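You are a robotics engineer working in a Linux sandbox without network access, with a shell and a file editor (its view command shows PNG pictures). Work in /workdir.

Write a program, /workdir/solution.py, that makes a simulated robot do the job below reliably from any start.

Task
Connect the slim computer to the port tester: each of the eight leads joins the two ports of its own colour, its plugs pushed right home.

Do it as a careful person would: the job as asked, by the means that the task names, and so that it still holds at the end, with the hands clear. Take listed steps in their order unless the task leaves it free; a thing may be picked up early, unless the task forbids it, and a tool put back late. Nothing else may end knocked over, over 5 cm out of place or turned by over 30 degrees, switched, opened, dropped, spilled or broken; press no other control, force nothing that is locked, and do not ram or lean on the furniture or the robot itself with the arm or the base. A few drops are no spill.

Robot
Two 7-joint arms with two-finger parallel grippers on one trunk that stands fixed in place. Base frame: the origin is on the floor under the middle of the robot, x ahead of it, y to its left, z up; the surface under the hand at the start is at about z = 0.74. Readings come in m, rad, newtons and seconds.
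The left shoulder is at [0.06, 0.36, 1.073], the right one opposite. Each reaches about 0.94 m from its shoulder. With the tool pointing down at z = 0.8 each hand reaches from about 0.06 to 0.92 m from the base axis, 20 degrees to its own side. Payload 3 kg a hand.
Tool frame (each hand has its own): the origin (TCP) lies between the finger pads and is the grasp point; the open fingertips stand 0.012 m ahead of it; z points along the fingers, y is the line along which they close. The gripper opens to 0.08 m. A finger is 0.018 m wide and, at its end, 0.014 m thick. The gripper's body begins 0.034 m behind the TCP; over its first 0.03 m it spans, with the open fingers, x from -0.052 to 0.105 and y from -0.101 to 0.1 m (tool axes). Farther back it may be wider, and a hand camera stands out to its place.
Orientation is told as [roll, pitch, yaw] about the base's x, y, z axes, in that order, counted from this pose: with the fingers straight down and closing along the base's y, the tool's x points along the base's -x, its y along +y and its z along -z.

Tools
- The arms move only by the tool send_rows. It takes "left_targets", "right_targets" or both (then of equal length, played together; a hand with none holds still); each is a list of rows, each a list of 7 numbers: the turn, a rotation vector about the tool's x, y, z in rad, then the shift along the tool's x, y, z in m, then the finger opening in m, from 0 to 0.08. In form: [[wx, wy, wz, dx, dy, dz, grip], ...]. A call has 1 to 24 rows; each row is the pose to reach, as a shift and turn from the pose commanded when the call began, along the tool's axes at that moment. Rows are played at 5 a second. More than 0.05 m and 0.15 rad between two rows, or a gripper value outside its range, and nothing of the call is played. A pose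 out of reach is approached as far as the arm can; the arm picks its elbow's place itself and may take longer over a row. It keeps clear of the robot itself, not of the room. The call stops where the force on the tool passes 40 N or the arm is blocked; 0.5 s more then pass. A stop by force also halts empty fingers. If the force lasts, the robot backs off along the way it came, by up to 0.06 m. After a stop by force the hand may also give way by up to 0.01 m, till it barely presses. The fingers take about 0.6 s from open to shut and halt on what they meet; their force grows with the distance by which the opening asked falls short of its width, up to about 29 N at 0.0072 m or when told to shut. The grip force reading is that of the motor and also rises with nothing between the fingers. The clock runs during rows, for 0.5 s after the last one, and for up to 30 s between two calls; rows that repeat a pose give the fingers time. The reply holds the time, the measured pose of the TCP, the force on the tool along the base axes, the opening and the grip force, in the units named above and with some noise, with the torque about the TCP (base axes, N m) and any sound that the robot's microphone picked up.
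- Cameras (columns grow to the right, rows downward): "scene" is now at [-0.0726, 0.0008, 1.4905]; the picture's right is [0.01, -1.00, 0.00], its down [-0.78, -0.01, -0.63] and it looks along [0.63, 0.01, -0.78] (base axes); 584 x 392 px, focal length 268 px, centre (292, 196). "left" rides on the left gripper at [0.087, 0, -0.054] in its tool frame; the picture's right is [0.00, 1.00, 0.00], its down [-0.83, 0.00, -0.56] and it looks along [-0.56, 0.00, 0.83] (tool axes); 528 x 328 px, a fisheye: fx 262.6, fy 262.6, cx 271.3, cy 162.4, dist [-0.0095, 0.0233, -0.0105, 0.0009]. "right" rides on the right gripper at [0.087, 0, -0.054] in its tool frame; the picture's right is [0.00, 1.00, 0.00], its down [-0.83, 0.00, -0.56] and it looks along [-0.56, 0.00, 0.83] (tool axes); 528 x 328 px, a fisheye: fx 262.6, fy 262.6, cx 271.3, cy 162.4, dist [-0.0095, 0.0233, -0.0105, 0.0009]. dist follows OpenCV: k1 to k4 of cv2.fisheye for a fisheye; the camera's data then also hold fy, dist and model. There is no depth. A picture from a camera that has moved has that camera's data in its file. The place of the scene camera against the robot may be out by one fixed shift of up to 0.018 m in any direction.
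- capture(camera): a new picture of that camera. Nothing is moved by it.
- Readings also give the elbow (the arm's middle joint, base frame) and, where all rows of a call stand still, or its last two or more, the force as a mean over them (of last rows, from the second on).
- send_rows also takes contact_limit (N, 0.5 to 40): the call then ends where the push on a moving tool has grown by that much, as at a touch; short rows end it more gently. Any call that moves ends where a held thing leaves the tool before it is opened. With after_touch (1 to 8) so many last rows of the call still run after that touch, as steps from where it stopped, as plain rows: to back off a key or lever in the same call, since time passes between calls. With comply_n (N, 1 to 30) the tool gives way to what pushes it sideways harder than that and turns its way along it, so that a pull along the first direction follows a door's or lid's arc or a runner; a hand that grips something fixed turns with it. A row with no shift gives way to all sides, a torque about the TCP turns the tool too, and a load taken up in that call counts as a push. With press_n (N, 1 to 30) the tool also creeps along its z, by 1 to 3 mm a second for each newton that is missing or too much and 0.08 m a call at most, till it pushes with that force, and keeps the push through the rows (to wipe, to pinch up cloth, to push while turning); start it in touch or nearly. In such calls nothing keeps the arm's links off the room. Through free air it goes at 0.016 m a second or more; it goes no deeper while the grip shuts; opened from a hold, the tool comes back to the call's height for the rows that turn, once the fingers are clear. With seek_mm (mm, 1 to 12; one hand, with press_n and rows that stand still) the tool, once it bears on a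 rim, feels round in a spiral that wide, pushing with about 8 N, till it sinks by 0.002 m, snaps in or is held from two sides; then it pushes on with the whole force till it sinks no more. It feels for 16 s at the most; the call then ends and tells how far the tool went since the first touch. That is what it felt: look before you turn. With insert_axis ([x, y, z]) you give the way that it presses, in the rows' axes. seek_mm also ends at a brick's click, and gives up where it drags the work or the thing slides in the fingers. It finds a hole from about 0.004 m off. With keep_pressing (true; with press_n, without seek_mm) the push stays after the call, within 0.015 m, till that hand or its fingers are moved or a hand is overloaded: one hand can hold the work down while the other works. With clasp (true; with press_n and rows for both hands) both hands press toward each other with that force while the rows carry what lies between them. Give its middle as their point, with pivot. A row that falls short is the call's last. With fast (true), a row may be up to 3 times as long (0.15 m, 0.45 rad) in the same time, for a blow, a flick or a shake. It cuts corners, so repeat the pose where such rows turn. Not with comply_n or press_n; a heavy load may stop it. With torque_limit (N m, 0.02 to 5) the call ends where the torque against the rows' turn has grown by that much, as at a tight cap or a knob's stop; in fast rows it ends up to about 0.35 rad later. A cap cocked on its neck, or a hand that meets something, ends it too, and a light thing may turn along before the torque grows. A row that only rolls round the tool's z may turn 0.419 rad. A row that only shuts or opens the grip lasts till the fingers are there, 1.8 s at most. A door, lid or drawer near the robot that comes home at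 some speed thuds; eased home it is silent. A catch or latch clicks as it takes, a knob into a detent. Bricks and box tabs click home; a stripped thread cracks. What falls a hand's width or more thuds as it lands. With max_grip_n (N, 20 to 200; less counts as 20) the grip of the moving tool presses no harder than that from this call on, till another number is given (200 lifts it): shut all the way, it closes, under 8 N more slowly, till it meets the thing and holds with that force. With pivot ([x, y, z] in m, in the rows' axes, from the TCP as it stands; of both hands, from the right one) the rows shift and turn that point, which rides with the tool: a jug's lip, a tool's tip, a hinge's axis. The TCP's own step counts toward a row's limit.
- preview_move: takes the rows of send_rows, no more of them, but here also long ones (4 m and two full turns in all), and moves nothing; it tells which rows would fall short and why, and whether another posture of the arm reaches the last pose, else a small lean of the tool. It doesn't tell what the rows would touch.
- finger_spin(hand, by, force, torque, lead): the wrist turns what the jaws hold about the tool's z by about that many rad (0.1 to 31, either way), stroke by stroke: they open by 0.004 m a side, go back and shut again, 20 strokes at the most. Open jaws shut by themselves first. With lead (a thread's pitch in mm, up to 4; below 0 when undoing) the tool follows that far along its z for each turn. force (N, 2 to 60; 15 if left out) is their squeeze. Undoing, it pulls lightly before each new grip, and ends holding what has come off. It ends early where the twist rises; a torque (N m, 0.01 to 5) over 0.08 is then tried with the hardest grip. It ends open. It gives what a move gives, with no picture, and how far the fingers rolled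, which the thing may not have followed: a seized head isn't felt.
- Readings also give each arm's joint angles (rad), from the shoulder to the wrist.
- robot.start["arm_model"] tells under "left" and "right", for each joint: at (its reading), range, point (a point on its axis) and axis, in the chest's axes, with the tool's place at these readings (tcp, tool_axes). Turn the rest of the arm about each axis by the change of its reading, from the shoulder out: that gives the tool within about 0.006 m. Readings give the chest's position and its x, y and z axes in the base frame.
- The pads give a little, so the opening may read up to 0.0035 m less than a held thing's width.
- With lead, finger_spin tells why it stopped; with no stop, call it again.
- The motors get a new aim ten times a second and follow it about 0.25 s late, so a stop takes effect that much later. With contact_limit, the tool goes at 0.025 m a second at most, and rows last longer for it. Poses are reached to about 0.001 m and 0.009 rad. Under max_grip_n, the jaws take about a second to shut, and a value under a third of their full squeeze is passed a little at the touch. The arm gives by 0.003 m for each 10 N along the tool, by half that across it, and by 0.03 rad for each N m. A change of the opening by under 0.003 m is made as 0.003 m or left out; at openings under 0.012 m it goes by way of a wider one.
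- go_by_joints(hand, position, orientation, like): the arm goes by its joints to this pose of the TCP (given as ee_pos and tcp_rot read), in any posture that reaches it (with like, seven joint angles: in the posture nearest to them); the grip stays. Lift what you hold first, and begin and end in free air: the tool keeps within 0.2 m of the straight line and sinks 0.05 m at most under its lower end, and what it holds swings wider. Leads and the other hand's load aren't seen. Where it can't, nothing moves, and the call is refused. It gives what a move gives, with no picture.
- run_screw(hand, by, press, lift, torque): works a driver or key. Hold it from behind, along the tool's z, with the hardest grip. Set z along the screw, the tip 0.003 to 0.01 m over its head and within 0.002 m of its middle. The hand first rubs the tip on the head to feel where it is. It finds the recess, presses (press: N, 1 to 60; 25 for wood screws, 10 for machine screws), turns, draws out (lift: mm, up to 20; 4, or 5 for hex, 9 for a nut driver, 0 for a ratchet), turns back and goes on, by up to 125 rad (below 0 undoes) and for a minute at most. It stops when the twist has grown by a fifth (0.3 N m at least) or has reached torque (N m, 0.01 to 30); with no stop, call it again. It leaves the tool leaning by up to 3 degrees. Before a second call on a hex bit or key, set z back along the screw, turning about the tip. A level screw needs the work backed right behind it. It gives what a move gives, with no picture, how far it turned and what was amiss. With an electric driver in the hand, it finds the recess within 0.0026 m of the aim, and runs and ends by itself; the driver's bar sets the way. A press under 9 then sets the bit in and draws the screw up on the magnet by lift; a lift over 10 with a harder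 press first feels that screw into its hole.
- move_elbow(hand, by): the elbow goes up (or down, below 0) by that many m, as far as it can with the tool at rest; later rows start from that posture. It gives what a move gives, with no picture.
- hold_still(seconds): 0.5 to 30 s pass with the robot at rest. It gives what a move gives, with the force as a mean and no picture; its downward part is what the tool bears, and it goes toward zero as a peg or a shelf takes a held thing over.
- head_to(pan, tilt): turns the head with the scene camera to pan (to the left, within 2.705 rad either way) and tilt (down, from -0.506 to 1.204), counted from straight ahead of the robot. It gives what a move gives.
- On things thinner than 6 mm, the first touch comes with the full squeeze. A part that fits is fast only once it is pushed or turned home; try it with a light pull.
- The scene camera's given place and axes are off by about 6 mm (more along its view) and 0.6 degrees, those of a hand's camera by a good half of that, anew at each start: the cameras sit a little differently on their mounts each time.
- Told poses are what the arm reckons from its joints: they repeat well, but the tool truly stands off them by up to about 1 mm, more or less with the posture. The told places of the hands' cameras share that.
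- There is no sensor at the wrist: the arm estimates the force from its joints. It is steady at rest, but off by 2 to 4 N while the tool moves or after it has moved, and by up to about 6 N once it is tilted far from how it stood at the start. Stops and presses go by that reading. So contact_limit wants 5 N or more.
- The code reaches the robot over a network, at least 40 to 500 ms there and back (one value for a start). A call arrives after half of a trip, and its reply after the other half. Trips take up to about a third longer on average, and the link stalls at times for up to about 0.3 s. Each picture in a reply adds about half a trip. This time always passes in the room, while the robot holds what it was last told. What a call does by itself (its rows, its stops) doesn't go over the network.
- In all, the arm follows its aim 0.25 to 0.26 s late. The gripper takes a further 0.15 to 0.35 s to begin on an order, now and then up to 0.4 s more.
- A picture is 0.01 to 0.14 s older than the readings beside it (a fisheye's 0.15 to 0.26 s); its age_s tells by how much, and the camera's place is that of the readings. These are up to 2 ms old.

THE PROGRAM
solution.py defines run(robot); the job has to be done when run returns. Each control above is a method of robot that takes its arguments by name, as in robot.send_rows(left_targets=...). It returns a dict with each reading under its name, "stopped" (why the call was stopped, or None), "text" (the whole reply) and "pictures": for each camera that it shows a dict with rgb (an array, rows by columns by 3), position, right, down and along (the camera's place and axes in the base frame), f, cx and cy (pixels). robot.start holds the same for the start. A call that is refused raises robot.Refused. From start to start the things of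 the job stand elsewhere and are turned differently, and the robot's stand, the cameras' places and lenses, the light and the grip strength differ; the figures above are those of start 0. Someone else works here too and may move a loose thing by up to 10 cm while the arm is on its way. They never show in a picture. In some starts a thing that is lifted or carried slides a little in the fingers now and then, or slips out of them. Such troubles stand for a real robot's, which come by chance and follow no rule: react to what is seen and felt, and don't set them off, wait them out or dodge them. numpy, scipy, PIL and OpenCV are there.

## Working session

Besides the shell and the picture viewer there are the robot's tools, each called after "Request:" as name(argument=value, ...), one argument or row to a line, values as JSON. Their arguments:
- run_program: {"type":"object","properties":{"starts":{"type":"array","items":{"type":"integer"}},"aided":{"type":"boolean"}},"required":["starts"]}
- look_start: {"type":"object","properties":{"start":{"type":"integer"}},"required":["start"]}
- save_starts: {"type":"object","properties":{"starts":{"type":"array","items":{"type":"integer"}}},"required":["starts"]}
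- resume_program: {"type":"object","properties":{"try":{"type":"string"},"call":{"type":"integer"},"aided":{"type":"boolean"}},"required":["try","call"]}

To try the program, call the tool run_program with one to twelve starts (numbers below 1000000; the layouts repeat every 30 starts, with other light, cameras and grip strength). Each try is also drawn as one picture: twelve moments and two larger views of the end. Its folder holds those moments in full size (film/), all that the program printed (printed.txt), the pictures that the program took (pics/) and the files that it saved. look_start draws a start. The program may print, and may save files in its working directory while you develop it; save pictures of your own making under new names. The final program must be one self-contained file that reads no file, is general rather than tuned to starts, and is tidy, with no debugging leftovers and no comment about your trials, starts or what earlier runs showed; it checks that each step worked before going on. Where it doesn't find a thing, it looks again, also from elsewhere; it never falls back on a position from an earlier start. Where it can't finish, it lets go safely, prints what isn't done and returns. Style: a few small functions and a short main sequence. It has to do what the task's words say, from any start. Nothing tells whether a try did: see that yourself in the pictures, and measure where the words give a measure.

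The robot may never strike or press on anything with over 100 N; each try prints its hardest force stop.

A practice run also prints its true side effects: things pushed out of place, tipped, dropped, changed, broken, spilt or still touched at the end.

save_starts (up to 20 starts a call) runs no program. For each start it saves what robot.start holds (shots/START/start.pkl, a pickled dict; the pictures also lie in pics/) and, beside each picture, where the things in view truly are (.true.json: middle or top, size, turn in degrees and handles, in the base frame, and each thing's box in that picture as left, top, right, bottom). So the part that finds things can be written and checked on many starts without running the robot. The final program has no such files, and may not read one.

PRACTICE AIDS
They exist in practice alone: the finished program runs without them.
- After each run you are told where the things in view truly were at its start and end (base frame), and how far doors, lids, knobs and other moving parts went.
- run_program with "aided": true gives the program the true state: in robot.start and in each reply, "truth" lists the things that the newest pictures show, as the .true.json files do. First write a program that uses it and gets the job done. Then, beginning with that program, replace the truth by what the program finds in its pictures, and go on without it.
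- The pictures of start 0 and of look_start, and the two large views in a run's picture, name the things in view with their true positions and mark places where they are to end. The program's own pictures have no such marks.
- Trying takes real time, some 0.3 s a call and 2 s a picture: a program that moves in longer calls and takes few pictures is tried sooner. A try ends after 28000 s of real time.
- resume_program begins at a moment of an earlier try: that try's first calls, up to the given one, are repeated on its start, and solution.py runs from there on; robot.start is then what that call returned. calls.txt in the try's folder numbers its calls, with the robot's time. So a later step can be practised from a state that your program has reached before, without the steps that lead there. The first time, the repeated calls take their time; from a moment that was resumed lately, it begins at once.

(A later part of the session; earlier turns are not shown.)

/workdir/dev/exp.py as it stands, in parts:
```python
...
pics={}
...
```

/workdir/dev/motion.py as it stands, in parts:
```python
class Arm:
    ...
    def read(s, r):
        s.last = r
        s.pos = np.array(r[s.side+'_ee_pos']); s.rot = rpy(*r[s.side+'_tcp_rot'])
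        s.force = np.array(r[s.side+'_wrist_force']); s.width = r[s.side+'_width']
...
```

View /workdir/tmp/a.png

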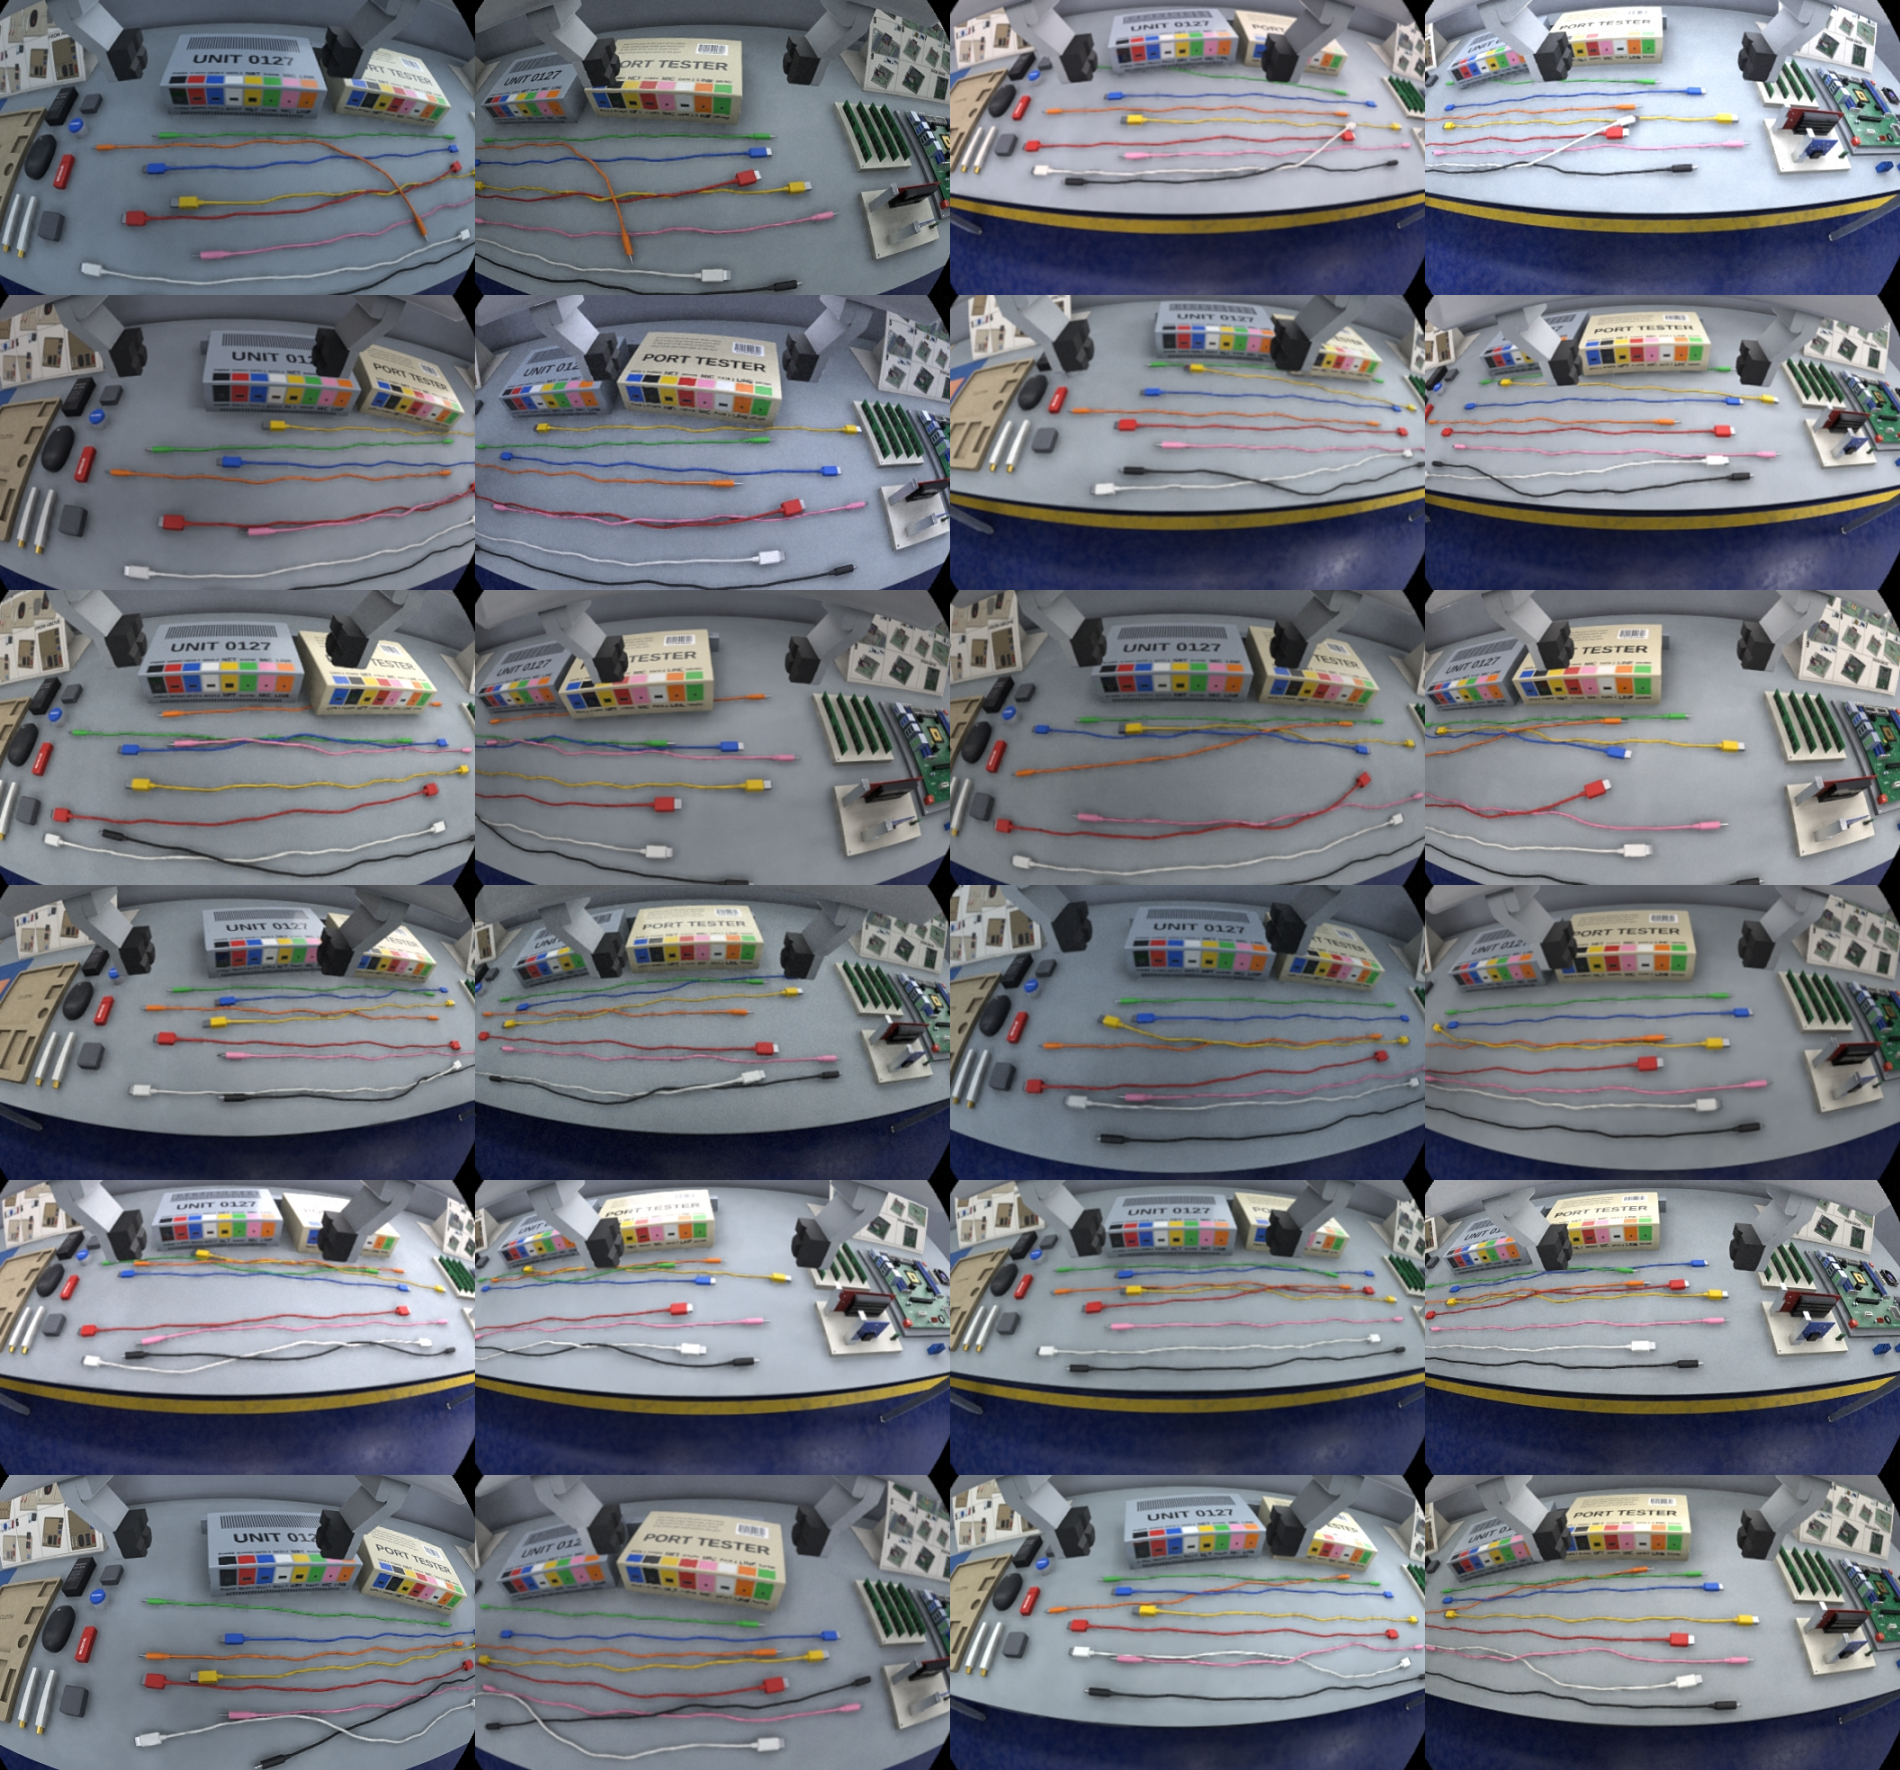

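```bash
cd /workdir; cat > tmp/a.py <<'E'
import sys; sys.path.insert(0,'dev')
from v0 import *
ims=[]
for s,k,box in((34,'L2',(120,60)),(34,'R2',(120,60)),(33,'L2',(120,0)),(33,'R2',(120,0)),(31,'L2',(120,0)),(38,'L2',(120,0))):
    P=pickle.load(open(f'runs/008_start{s}/pics.pkl','rb'))
    im=P[k]['rgb'][::-1,::-1]
    x0=140 if k[0]=='L' else 10
    ims.append(cv2.resize(im[20:190,x0:x0+380],None,fx=2.5,fy=2.5,interpolation=cv2.INTER_CUBIC))
cv2.imwrite('tmp/a.png',np.vstack([np.hstack(ims[i:i+2]) for i in range(0,6,2)])[...,::-1])
E
python3 tmp/a.py
```

```text
(no output)
```

View /workdir/tmp/a.png

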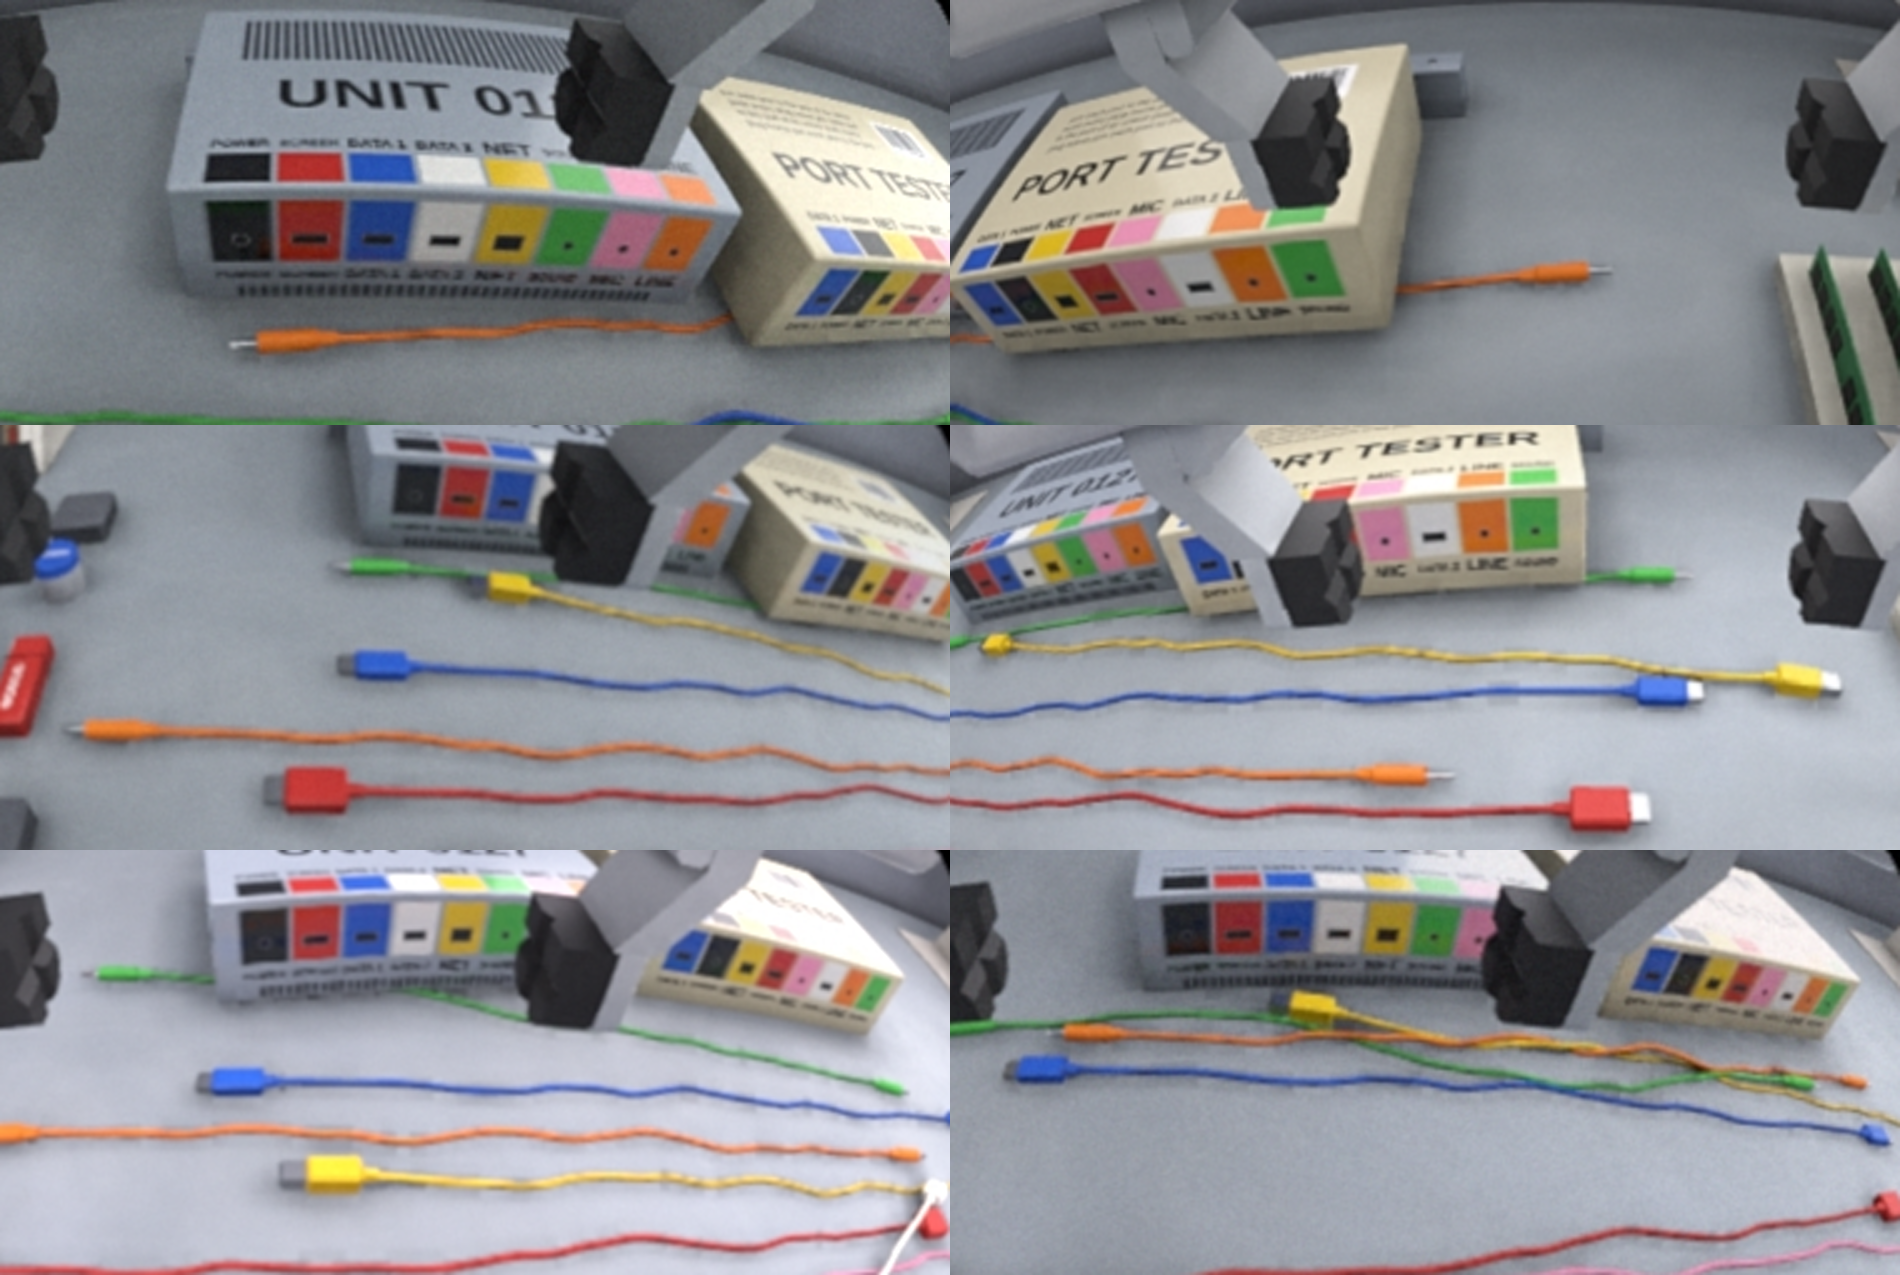

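```bash
cd /workdir
cat > dev/p1_core.py <<'E'
"""Join a computer and a port tester with eight colour-coded leads.

Lengths are in metres and poses are 4 x 4 matrices in the base frame. A box's frame lies in
the middle of its row of ports, x into the box and z up. A plug's frame lies on its shoulder
(where the body meets the metal tip), x toward the tip: when it is home, it is the port's frame.
"""
from collections import namedtuple

import cv2
import numpy as np
from scipy.ndimage import gaussian_filter1d
from scipy.optimize import linear_sum_assignment
from scipy.spatial.transform import Rotation

TABLE = 0.74
PORT_HEIGHT, PORT_PITCH = 0.042, 0.03
BOX_WIDTH, BOX_DEPTH, BOX_HEIGHT = 0.266, 0.16, 0.072
PATCH_SIDE, PATCH_LOW, PATCH_HIGH = 0.01355, -0.014, 0.023
RELIEF, CABLE, LEAD = 0.008, 0.004, 0.56
FINGER_THICK, FINGER_WIDE, FINGER_TIP = 0.014, 0.018, 0.012

Kind = namedtuple("Kind", "tint width height body tip round")
KINDS = {
    "black": Kind((0.22, 0.22, 0.22), 0.012, 0.012, 0.030, 0.010, True),
    "red": Kind((1.25, 0.31, 0.29), 0.020, 0.011, 0.028, 0.009, False),
    "blue": Kind((0.27, 0.49, 1.10), 0.016, 0.009, 0.028, 0.009, False),
    "white": Kind((1.42, 1.34, 1.27), 0.016, 0.009, 0.028, 0.009, False),
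    "yellow": Kind((1.35, 1.09, 0.21), 0.015, 0.013, 0.025, 0.014, False),
    "green": Kind((0.40, 1.00, 0.40), 0.010, 0.010, 0.026, 0.014, True),
    "pink": Kind((1.42, 0.85, 1.05), 0.010, 0.010, 0.026, 0.014, True),
    "orange": Kind((1.52, 0.72, 0.24), 0.010, 0.010, 0.026, 0.014, True),
}
COLOURS = list(KINDS)
FINGERS_DOWN = np.diag([-1.0, 1.0, -1.0, 1.0])


# ---------------------------------------------------------------- geometry

def pose(x=0.0, y=0.0, z=0.0, roll=0.0, pitch=0.0, yaw=0.0):
    m = np.eye(4)
    m[:3, :3] = Rotation.from_euler("xyz", [roll, pitch, yaw]).as_matrix()
    m[:3, 3] = x, y, z
    return m


def twist(change):
    """The pose of a shift (three numbers) and a rotation vector (three more)."""
    m = np.eye(4)
    m[:3, :3] = cv2.Rodrigues(np.array(change[3:], float))[0]
    m[:3, 3] = change[:3]
    return m


def between(a, b):
    """The shift and rotation vector that lead from pose a to pose b, in a's axes."""
    m = np.linalg.inv(a) @ b
    return np.r_[m[:3, 3], Rotation.from_matrix(m[:3, :3]).as_rotvec()]


def place(frame, points):
    return np.asarray(points, float) @ frame[:3, :3].T + frame[:3, 3]


def local(frame, points):
    return (np.asarray(points, float) - frame[:3, 3]) @ frame[:3, :3]


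def heading(frame):
    return np.arctan2(frame[1, 0], frame[0, 0])


def level(frame):
    return pose(*frame[:3, 3], yaw=heading(frame))


def grid(xs, ys, zs):
    return np.stack(np.meshgrid(xs, ys, zs, indexing="ij"), -1).reshape(-1, 3)


def solve(misfit, spread, start=None, rounds=4):
    """Robust least squares for parameters that are expected within +-spread of zero."""
    spread = np.asarray(spread, float)
    x = np.zeros(len(spread)) if start is None else start / spread
    for _ in range(rounds):
        r = misfit(x * spread)
        slope = np.stack([(misfit((x + e) * spread) - r) * 1e3 for e in np.eye(len(x)) * 1e-3], 1)
        weighted = slope / (1 + (r / 2) ** 2)[:, None]
        x = x - np.linalg.solve(slope.T @ weighted + np.eye(len(x)), weighted.T @ r + x)
    return x * spread


# ---------------------------------------------------------------- pictures

class View:
    """A hand camera's picture; `mount` corrects the told place of the camera."""

    def __init__(self, picture, mount):
        self.lens = picture
        self.rgb = picture["rgb"].astype(np.float32)
        axes = np.array([picture["right"], picture["down"], picture["along"]]).T
        self.told = pose(*picture["position"])
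        self.told[:3, :3] = Rotation.from_matrix(axes).as_matrix()
        self.frame = self.told @ twist(mount)

    def project(self, points):
        p, k = local(self.frame, points), self.lens["dist"]
        r = np.hypot(p[..., 0], p[..., 1]) + 1e-12
        t = np.arctan2(r, p[..., 2])
        gain = t * np.polyval([k[3], k[2], k[1], k[0], 1], t * t) / r
        focal, centre = [self.lens["f"], self.lens["fy"]], [self.lens["cx"], self.lens["cy"]]
        return p[..., :2] * gain[..., None] * focal + centre

    def shows(self, pixels):
        height, width = self.rgb.shape[:2]
        u, v = pixels[..., 0], pixels[..., 1]
        inside_lens = np.hypot(u - self.lens["cx"], v - self.lens["cy"]) < 1.03 * self.lens["f"]
        return inside_lens & (u > 2) & (u < width - 3) & (v > 2) & (v < height - 3)

    def sample(self, pixels):
        rows = pixels.reshape(len(pixels), -1, 2).astype(np.float32)
        return cv2.remap(self.rgb, rows, None, cv2.INTER_CUBIC).reshape(*pixels.shape[:-1], 3)

    def colour_at(self, points):
        return self.sample(self.project(points))


def likeness(rgb, grey):
    """How much each pixel looks like each lead's colour, given the table's grey."""
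    seen = (rgb / grey)[..., None, :]
    tints = np.array([kind.tint for kind in KINDS.values()] + [(1, 1, 1)], np.float32)
    shade = (seen * tints).sum(-1) / (tints * tints).sum(-1)
    low = np.array([0.2, 0.5, 0.5, 0.85, 0.5, 0.5, 0.5, 0.5, 0.45], np.float32)
    high = np.array([1.6, 1.4, 1.4, 1.4, 1.4, 1.4, 1.4, 1.4, 1.05], np.float32)
    expected = np.minimum(np.clip(shade, low, high)[..., None] * tints, 255 / grey[..., None, :])
    cost = ((seen - expected) ** 2).sum(-1) / 0.015
    odds = np.exp(-np.minimum(cost, 30))
    return odds[..., :8] / (odds.sum(-1, keepdims=True) + 1e-4)


class Plan:
    """A view redrawn from straight above, on the level plane through a frame's origin."""

    def __init__(self, view, frame, xs, ys, step):
        self.frame, self.step = frame, step
        self.xs, self.ys = np.arange(*xs, step), np.arange(*ys, step)
        self.points = place(frame, grid(self.xs, self.ys, [0])).reshape(len(self.xs), -1, 3)
        pixels = view.project(self.points)
        self.seen = view.shows(pixels)
        self.rgb = np.clip(view.sample(pixels), 0, 255)


def table_grey(rgb):
    """The commonest dull colour among the given pixels."""
    rgb = rgb.reshape(-1, 3)
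    dull = rgb[(np.ptp(rgb, axis=1) < 0.3 * rgb.max(1)) & (rgb.max(1) > 45)]
    return np.median(dull, 0) if len(dull) else np.full(3, 128, np.float32)


# ---------------------------------------------------------------- the two boxes

def port_offset(slot):
    return (3.5 - slot) * PORT_PITCH


def spot_boxes(view):
    """Rough frames of the rows of eight coloured patches in a view, best first."""
    found, step = [], 0.003
    for yaw in np.radians(np.arange(-24, 25, 4)):
        face = Plan(view, pose(0, 0, TABLE + PORT_HEIGHT + 0.013, yaw=yaw), (0.4, 1.0), (-0.6, 0.6), step)
        top = Plan(view, pose(0, 0, TABLE + BOX_HEIGHT, yaw=yaw), (0.412, 1.0125), (-0.6, 0.6), step)
        grey = table_grey(face.rgb[face.seen])
        score = 0
        for plan in (face, top):
            like = likeness(plan.rgb[:len(face.xs)], grey)[..., [1, 2, 4, 5, 6, 7]]
            like = cv2.blur(like, (9, 5))
            slots = [np.roll(like, -round(port_offset(s) / step), 1) for s in range(8)]
            ends = [np.roll(like, -round(port_offset(s) / step), 1) for s in (-1, 8)]
            score = score + np.max(slots, 0).sum(-1) - np.max(ends, 0).sum(-1)
        for _ in range(2):
            i, j = np.unravel_index(score.argmax(), score.shape)
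            found.append((score[i, j], pose(*face.points[i, j, :2], TABLE + PORT_HEIGHT, yaw=yaw)))
            score[:, max(j - 70, 0):j + 70] = 0
    return sorted(found, key=lambda item: -item[0])
E
cat > tmp/a.py <<'E'
import sys,pickle,time
exec(open('dev/p1_core.py').read())
np.set_printoptions(precision=3,suppress=True,linewidth=170)
for s in range(30,42):
    P=pickle.load(open(f'runs/008_start{s}/pics.pkl','rb'))
    out=''
    for k in('L','R'):
        t=time.time(); F=spot_boxes(View(P[k],np.zeros(6)))
        a=F[0]; b=next(f for f in F if abs(f[1][1,3]-a[1][1,3])>0.2)
        for f in sorted((a,b),key=lambda f:-f[1][1,3]): out+=' %s %.1f %s %3.0f |'%(k,f[0],f[1][:2,3],np.degrees(heading(f[1])))
    print(s,out,round(time.time()-t,1))
E
python3 tmp/a.py
```

```text
30  L 9.0 [0.618 0.179]  -4 | L 6.8 [ 0.594 -0.12 ]  -4 | R 8.8 [0.612 0.183]  -4 | R 5.9 [ 0.58  -0.124]  -8 | 1.7
31  L 8.8 [0.729 0.211]   8 | L 3.5 [ 0.742 -0.057]   0 | R 7.2 [0.738 0.164]   8 | R 7.1 [ 0.742 -0.084]   0 | 1.7
32  L 10.8 [0.61  0.111]   0 | L 5.7 [ 0.599 -0.184]  -8 | R 9.0 [0.613 0.111]   0 | R 9.0 [ 0.599 -0.184]  -8 | 1.7
33  L 9.2 [0.742 0.123]   0 | L 5.8 [ 0.722 -0.199]   4 | R 3.6 [0.754 0.161]  -8 | R 7.2 [ 0.699 -0.177]   4 | 1.7
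34  L 9.9 [0.628 0.216]   0 | L 5.3 [ 0.585 -0.078]   8 | R 8.3 [0.619 0.21 ]   0 | R 6.6 [ 0.595 -0.081]   0 | 1.7
35  L 11.0 [0.625 0.216]   0 | L 5.7 [ 0.595 -0.06 ]   0 | R 8.2 [0.628 0.219]   0 | R 8.1 [ 0.621 -0.074]  -4 | 1.7
36  L 6.8 [0.691 0.112]   8 | L 5.3 [ 0.671 -0.157]   8 | R 5.7 [0.688 0.136]   8 | R 6.4 [ 0.699 -0.183]   4 | 1.8
37  L 10.1 [0.68  0.163]  -4 | L 7.1 [ 0.676 -0.138]   0 | R 8.3 [0.661 0.15 ]   0 | R 8.8 [ 0.667 -0.168]   0 | 1.8
38  L 9.0 [0.731 0.226]   4 | L 3.5 [ 0.387 -0.104] -12 | R 7.0 [0.724 0.195]   4 | R 7.5 [ 0.725 -0.121]   4 | 1.8
39  L 9.3 [0.733 0.222]   0 | L 4.2 [ 0.73  -0.063]   4 | R 8.1 [0.721 0.219]   0 | R 7.0 [ 0.715 -0.081]   0 | 1.8
40  L 8.6 [0.614 0.1  ]   4 | L 6.3 [ 0.572 -0.162]  -8 | R 9.5 [0.616 0.103]   4 | R 9.4 [ 0.594 -0.184] -12 | 1.9
41  L 9.9 [0.7   0.138]   8 | L 6.3 [ 0.679 -0.141]   0 | R 7.6 [0.69  0.164]   8 | R 6.8 [ 0.674 -0.131]  -4 | 1.8
```

```bash
cd /workdir; ls; ls dev runs; cat dev/p1_core.py
```

```text
dev
pics
runs
shots
solution.py
start0
tmp
dev:
base.py
exp.py
motion.py
p1_core.py
sheet.py
v0.py

runs:
002_start1
003_start0
004_start0
005_start0
006_start0
007_start0
008_start30
008_start31
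008_start32
008_start33
008_start34
008_start35
008_start36
008_start37
008_start38
008_start39
008_start40
008_start41
"""Join a computer and a port tester with eight colour-coded leads.

Lengths are in metres and poses are 4 x 4 matrices in the base frame. A box's frame lies in
the middle of its row of ports, x into the box and z up. A plug's frame lies on its shoulder
(where the body meets the metal tip), x toward the tip: when it is home, it is the port's frame.
"""
from collections import namedtuple

import cv2
import numpy as np
from scipy.ndimage import gaussian_filter1d
from scipy.optimize import linear_sum_assignment
from scipy.spatial.transform import Rotation

TABLE = 0.74
PORT_HEIGHT, PORT_PITCH = 0.042, 0.03
BOX_WIDTH, BOX_DEPTH, BOX_HEIGHT = 0.266, 0.16, 0.072
PATCH_SIDE, PATCH_LOW, PATCH_HIGH = 0.01355, -0.014, 0.023
RELIEF, CABLE, LEAD = 0.008, 0.004, 0.56
FINGER_THICK, FINGER_WIDE, FINGER_TIP = 0.014, 0.018, 0.012

Kind = namedtuple("Kind", "tint width height body tip round")
KINDS = {
    "black": Kind((0.22, 0.22, 0.22), 0.012, 0.012, 0.030, 0.010, True),
    "red": Kind((1.25, 0.31, 0.29), 0.020, 0.011, 0.028, 0.009, False),
    "blue": Kind((0.27, 0.49, 1.10), 0.016, 0.009, 0.028, 0.009, False),
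    "white": Kind((1.42, 1.34, 1.27), 0.016, 0.009, 0.028, 0.009, False),
    "yellow": Kind((1.35, 1.09, 0.21), 0.015, 0.013, 0.025, 0.014, False),
    "green": Kind((0.40, 1.00, 0.40), 0.010, 0.010, 0.026, 0.014, True),
    "pink": Kind((1.42, 0.85, 1.05), 0.010, 0.010, 0.026, 0.014, True),
    "orange": Kind((1.52, 0.72, 0.24), 0.010, 0.010, 0.026, 0.014, True),
}
COLOURS = list(KINDS)
FINGERS_DOWN = np.diag([-1.0, 1.0, -1.0, 1.0])


# ---------------------------------------------------------------- geometry

def pose(x=0.0, y=0.0, z=0.0, roll=0.0, pitch=0.0, yaw=0.0):
    m = np.eye(4)
    m[:3, :3] = Rotation.from_euler("xyz", [roll, pitch, yaw]).as_matrix()
    m[:3, 3] = x, y, z
    return m


def twist(change):
    """The pose of a shift (three numbers) and a rotation vector (three more)."""
    m = np.eye(4)
    m[:3, :3] = cv2.Rodrigues(np.array(change[3:], float))[0]
    m[:3, 3] = change[:3]
    return m


def between(a, b):
    """The shift and rotation vector that lead from pose a to pose b, in a's axes."""
    m = np.linalg.inv(a) @ b
    return np.r_[m[:3, 3], Rotation.from_matrix(m[:3, :3]).as_rotvec()]


def place(frame, points):
    return np.asarray(points, float) @ frame[:3, :3].T + frame[:3, 3]


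def local(frame, points):
    return (np.asarray(points, float) - frame[:3, 3]) @ frame[:3, :3]


def heading(frame):
    return np.arctan2(frame[1, 0], frame[0, 0])


def level(frame):
    return pose(*frame[:3, 3], yaw=heading(frame))


def grid(xs, ys, zs):
    return np.stack(np.meshgrid(xs, ys, zs, indexing="ij"), -1).reshape(-1, 3)


def solve(misfit, spread, start=None, rounds=4):
    """Robust least squares for parameters that are expected within +-spread of zero."""
    spread = np.asarray(spread, float)
    x = np.zeros(len(spread)) if start is None else start / spread
    for _ in range(rounds):
        r = misfit(x * spread)
        slope = np.stack([(misfit((x + e) * spread) - r) * 1e3 for e in np.eye(len(x)) * 1e-3], 1)
        weighted = slope / (1 + (r / 2) ** 2)[:, None]
        x = x - np.linalg.solve(slope.T @ weighted + np.eye(len(x)), weighted.T @ r + x)
    return x * spread


# ---------------------------------------------------------------- pictures

class View:
    """A hand camera's picture; `mount` corrects the told place of the camera."""

    def __init__(self, picture, mount):
        self.lens = picture
        self.rgb = picture["rgb"].astype(np.float32)
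        axes = np.array([picture["right"], picture["down"], picture["along"]]).T
        self.told = pose(*picture["position"])
        self.told[:3, :3] = Rotation.from_matrix(axes).as_matrix()
        self.frame = self.told @ twist(mount)

    def project(self, points):
        p, k = local(self.frame, points), self.lens["dist"]
        r = np.hypot(p[..., 0], p[..., 1]) + 1e-12
        t = np.arctan2(r, p[..., 2])
        gain = t * np.polyval([k[3], k[2], k[1], k[0], 1], t * t) / r
        focal, centre = [self.lens["f"], self.lens["fy"]], [self.lens["cx"], self.lens["cy"]]
        return p[..., :2] * gain[..., None] * focal + centre

    def shows(self, pixels):
        height, width = self.rgb.shape[:2]
        u, v = pixels[..., 0], pixels[..., 1]
        inside_lens = np.hypot(u - self.lens["cx"], v - self.lens["cy"]) < 1.03 * self.lens["f"]
        return inside_lens & (u > 2) & (u < width - 3) & (v > 2) & (v < height - 3)

    def sample(self, pixels):
        rows = pixels.reshape(len(pixels), -1, 2).astype(np.float32)
        return cv2.remap(self.rgb, rows, None, cv2.INTER_CUBIC).reshape(*pixels.shape[:-1], 3)

    def colour_at(self, points):
        return self.sample(self.project(points))


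def likeness(rgb, grey):
    """How much each pixel looks like each lead's colour, given the table's grey."""
    seen = (rgb / grey)[..., None, :]
    tints = np.array([kind.tint for kind in KINDS.values()] + [(1, 1, 1)], np.float32)
    shade = (seen * tints).sum(-1) / (tints * tints).sum(-1)
    low = np.array([0.2, 0.5, 0.5, 0.85, 0.5, 0.5, 0.5, 0.5, 0.45], np.float32)
    high = np.array([1.6, 1.4, 1.4, 1.4, 1.4, 1.4, 1.4, 1.4, 1.05], np.float32)
    expected = np.minimum(np.clip(shade, low, high)[..., None] * tints, 255 / grey[..., None, :])
    cost = ((seen - expected) ** 2).sum(-1) / 0.015
    odds = np.exp(-np.minimum(cost, 30))
    return odds[..., :8] / (odds.sum(-1, keepdims=True) + 1e-4)


class Plan:
    """A view redrawn from straight above, on the level plane through a frame's origin."""

    def __init__(self, view, frame, xs, ys, step):
        self.frame, self.step = frame, step
        self.xs, self.ys = np.arange(*xs, step), np.arange(*ys, step)
        self.points = place(frame, grid(self.xs, self.ys, [0])).reshape(len(self.xs), -1, 3)
        pixels = view.project(self.points)
        self.seen = view.shows(pixels)
        self.rgb = np.clip(view.sample(pixels), 0, 255)


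def table_grey(rgb):
    """The commonest dull colour among the given pixels."""
    rgb = rgb.reshape(-1, 3)
    dull = rgb[(np.ptp(rgb, axis=1) < 0.3 * rgb.max(1)) & (rgb.max(1) > 45)]
    return np.median(dull, 0) if len(dull) else np.full(3, 128, np.float32)


# ---------------------------------------------------------------- the two boxes

def port_offset(slot):
    return (3.5 - slot) * PORT_PITCH


def spot_boxes(view):
    """Rough frames of the rows of eight coloured patches in a view, best first."""
    found, step = [], 0.003
    for yaw in np.radians(np.arange(-24, 25, 4)):
        face = Plan(view, pose(0, 0, TABLE + PORT_HEIGHT + 0.013, yaw=yaw), (0.4, 1.0), (-0.6, 0.6), step)
        top = Plan(view, pose(0, 0, TABLE + BOX_HEIGHT, yaw=yaw), (0.412, 1.0125), (-0.6, 0.6), step)
        grey = table_grey(face.rgb[face.seen])
        score = 0
        for plan in (face, top):
            like = likeness(plan.rgb[:len(face.xs)], grey)[..., [1, 2, 4, 5, 6, 7]]
            like = cv2.blur(like, (9, 5))
            slots = [np.roll(like, -round(port_offset(s) / step), 1) for s in range(8)]
            ends = [np.roll(like, -round(port_offset(s) / step), 1) for s in (-1, 8)]
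            score = score + np.max(slots, 0).sum(-1) - np.max(ends, 0).sum(-1)
        for _ in range(2):
            i, j = np.unravel_index(score.argmax(), score.shape)
            found.append((score[i, j], pose(*face.points[i, j, :2], TABLE + PORT_HEIGHT, yaw=yaw)))
            score[:, max(j - 70, 0):j + 70] = 0
    return sorted(found, key=lambda item: -item[0])
```

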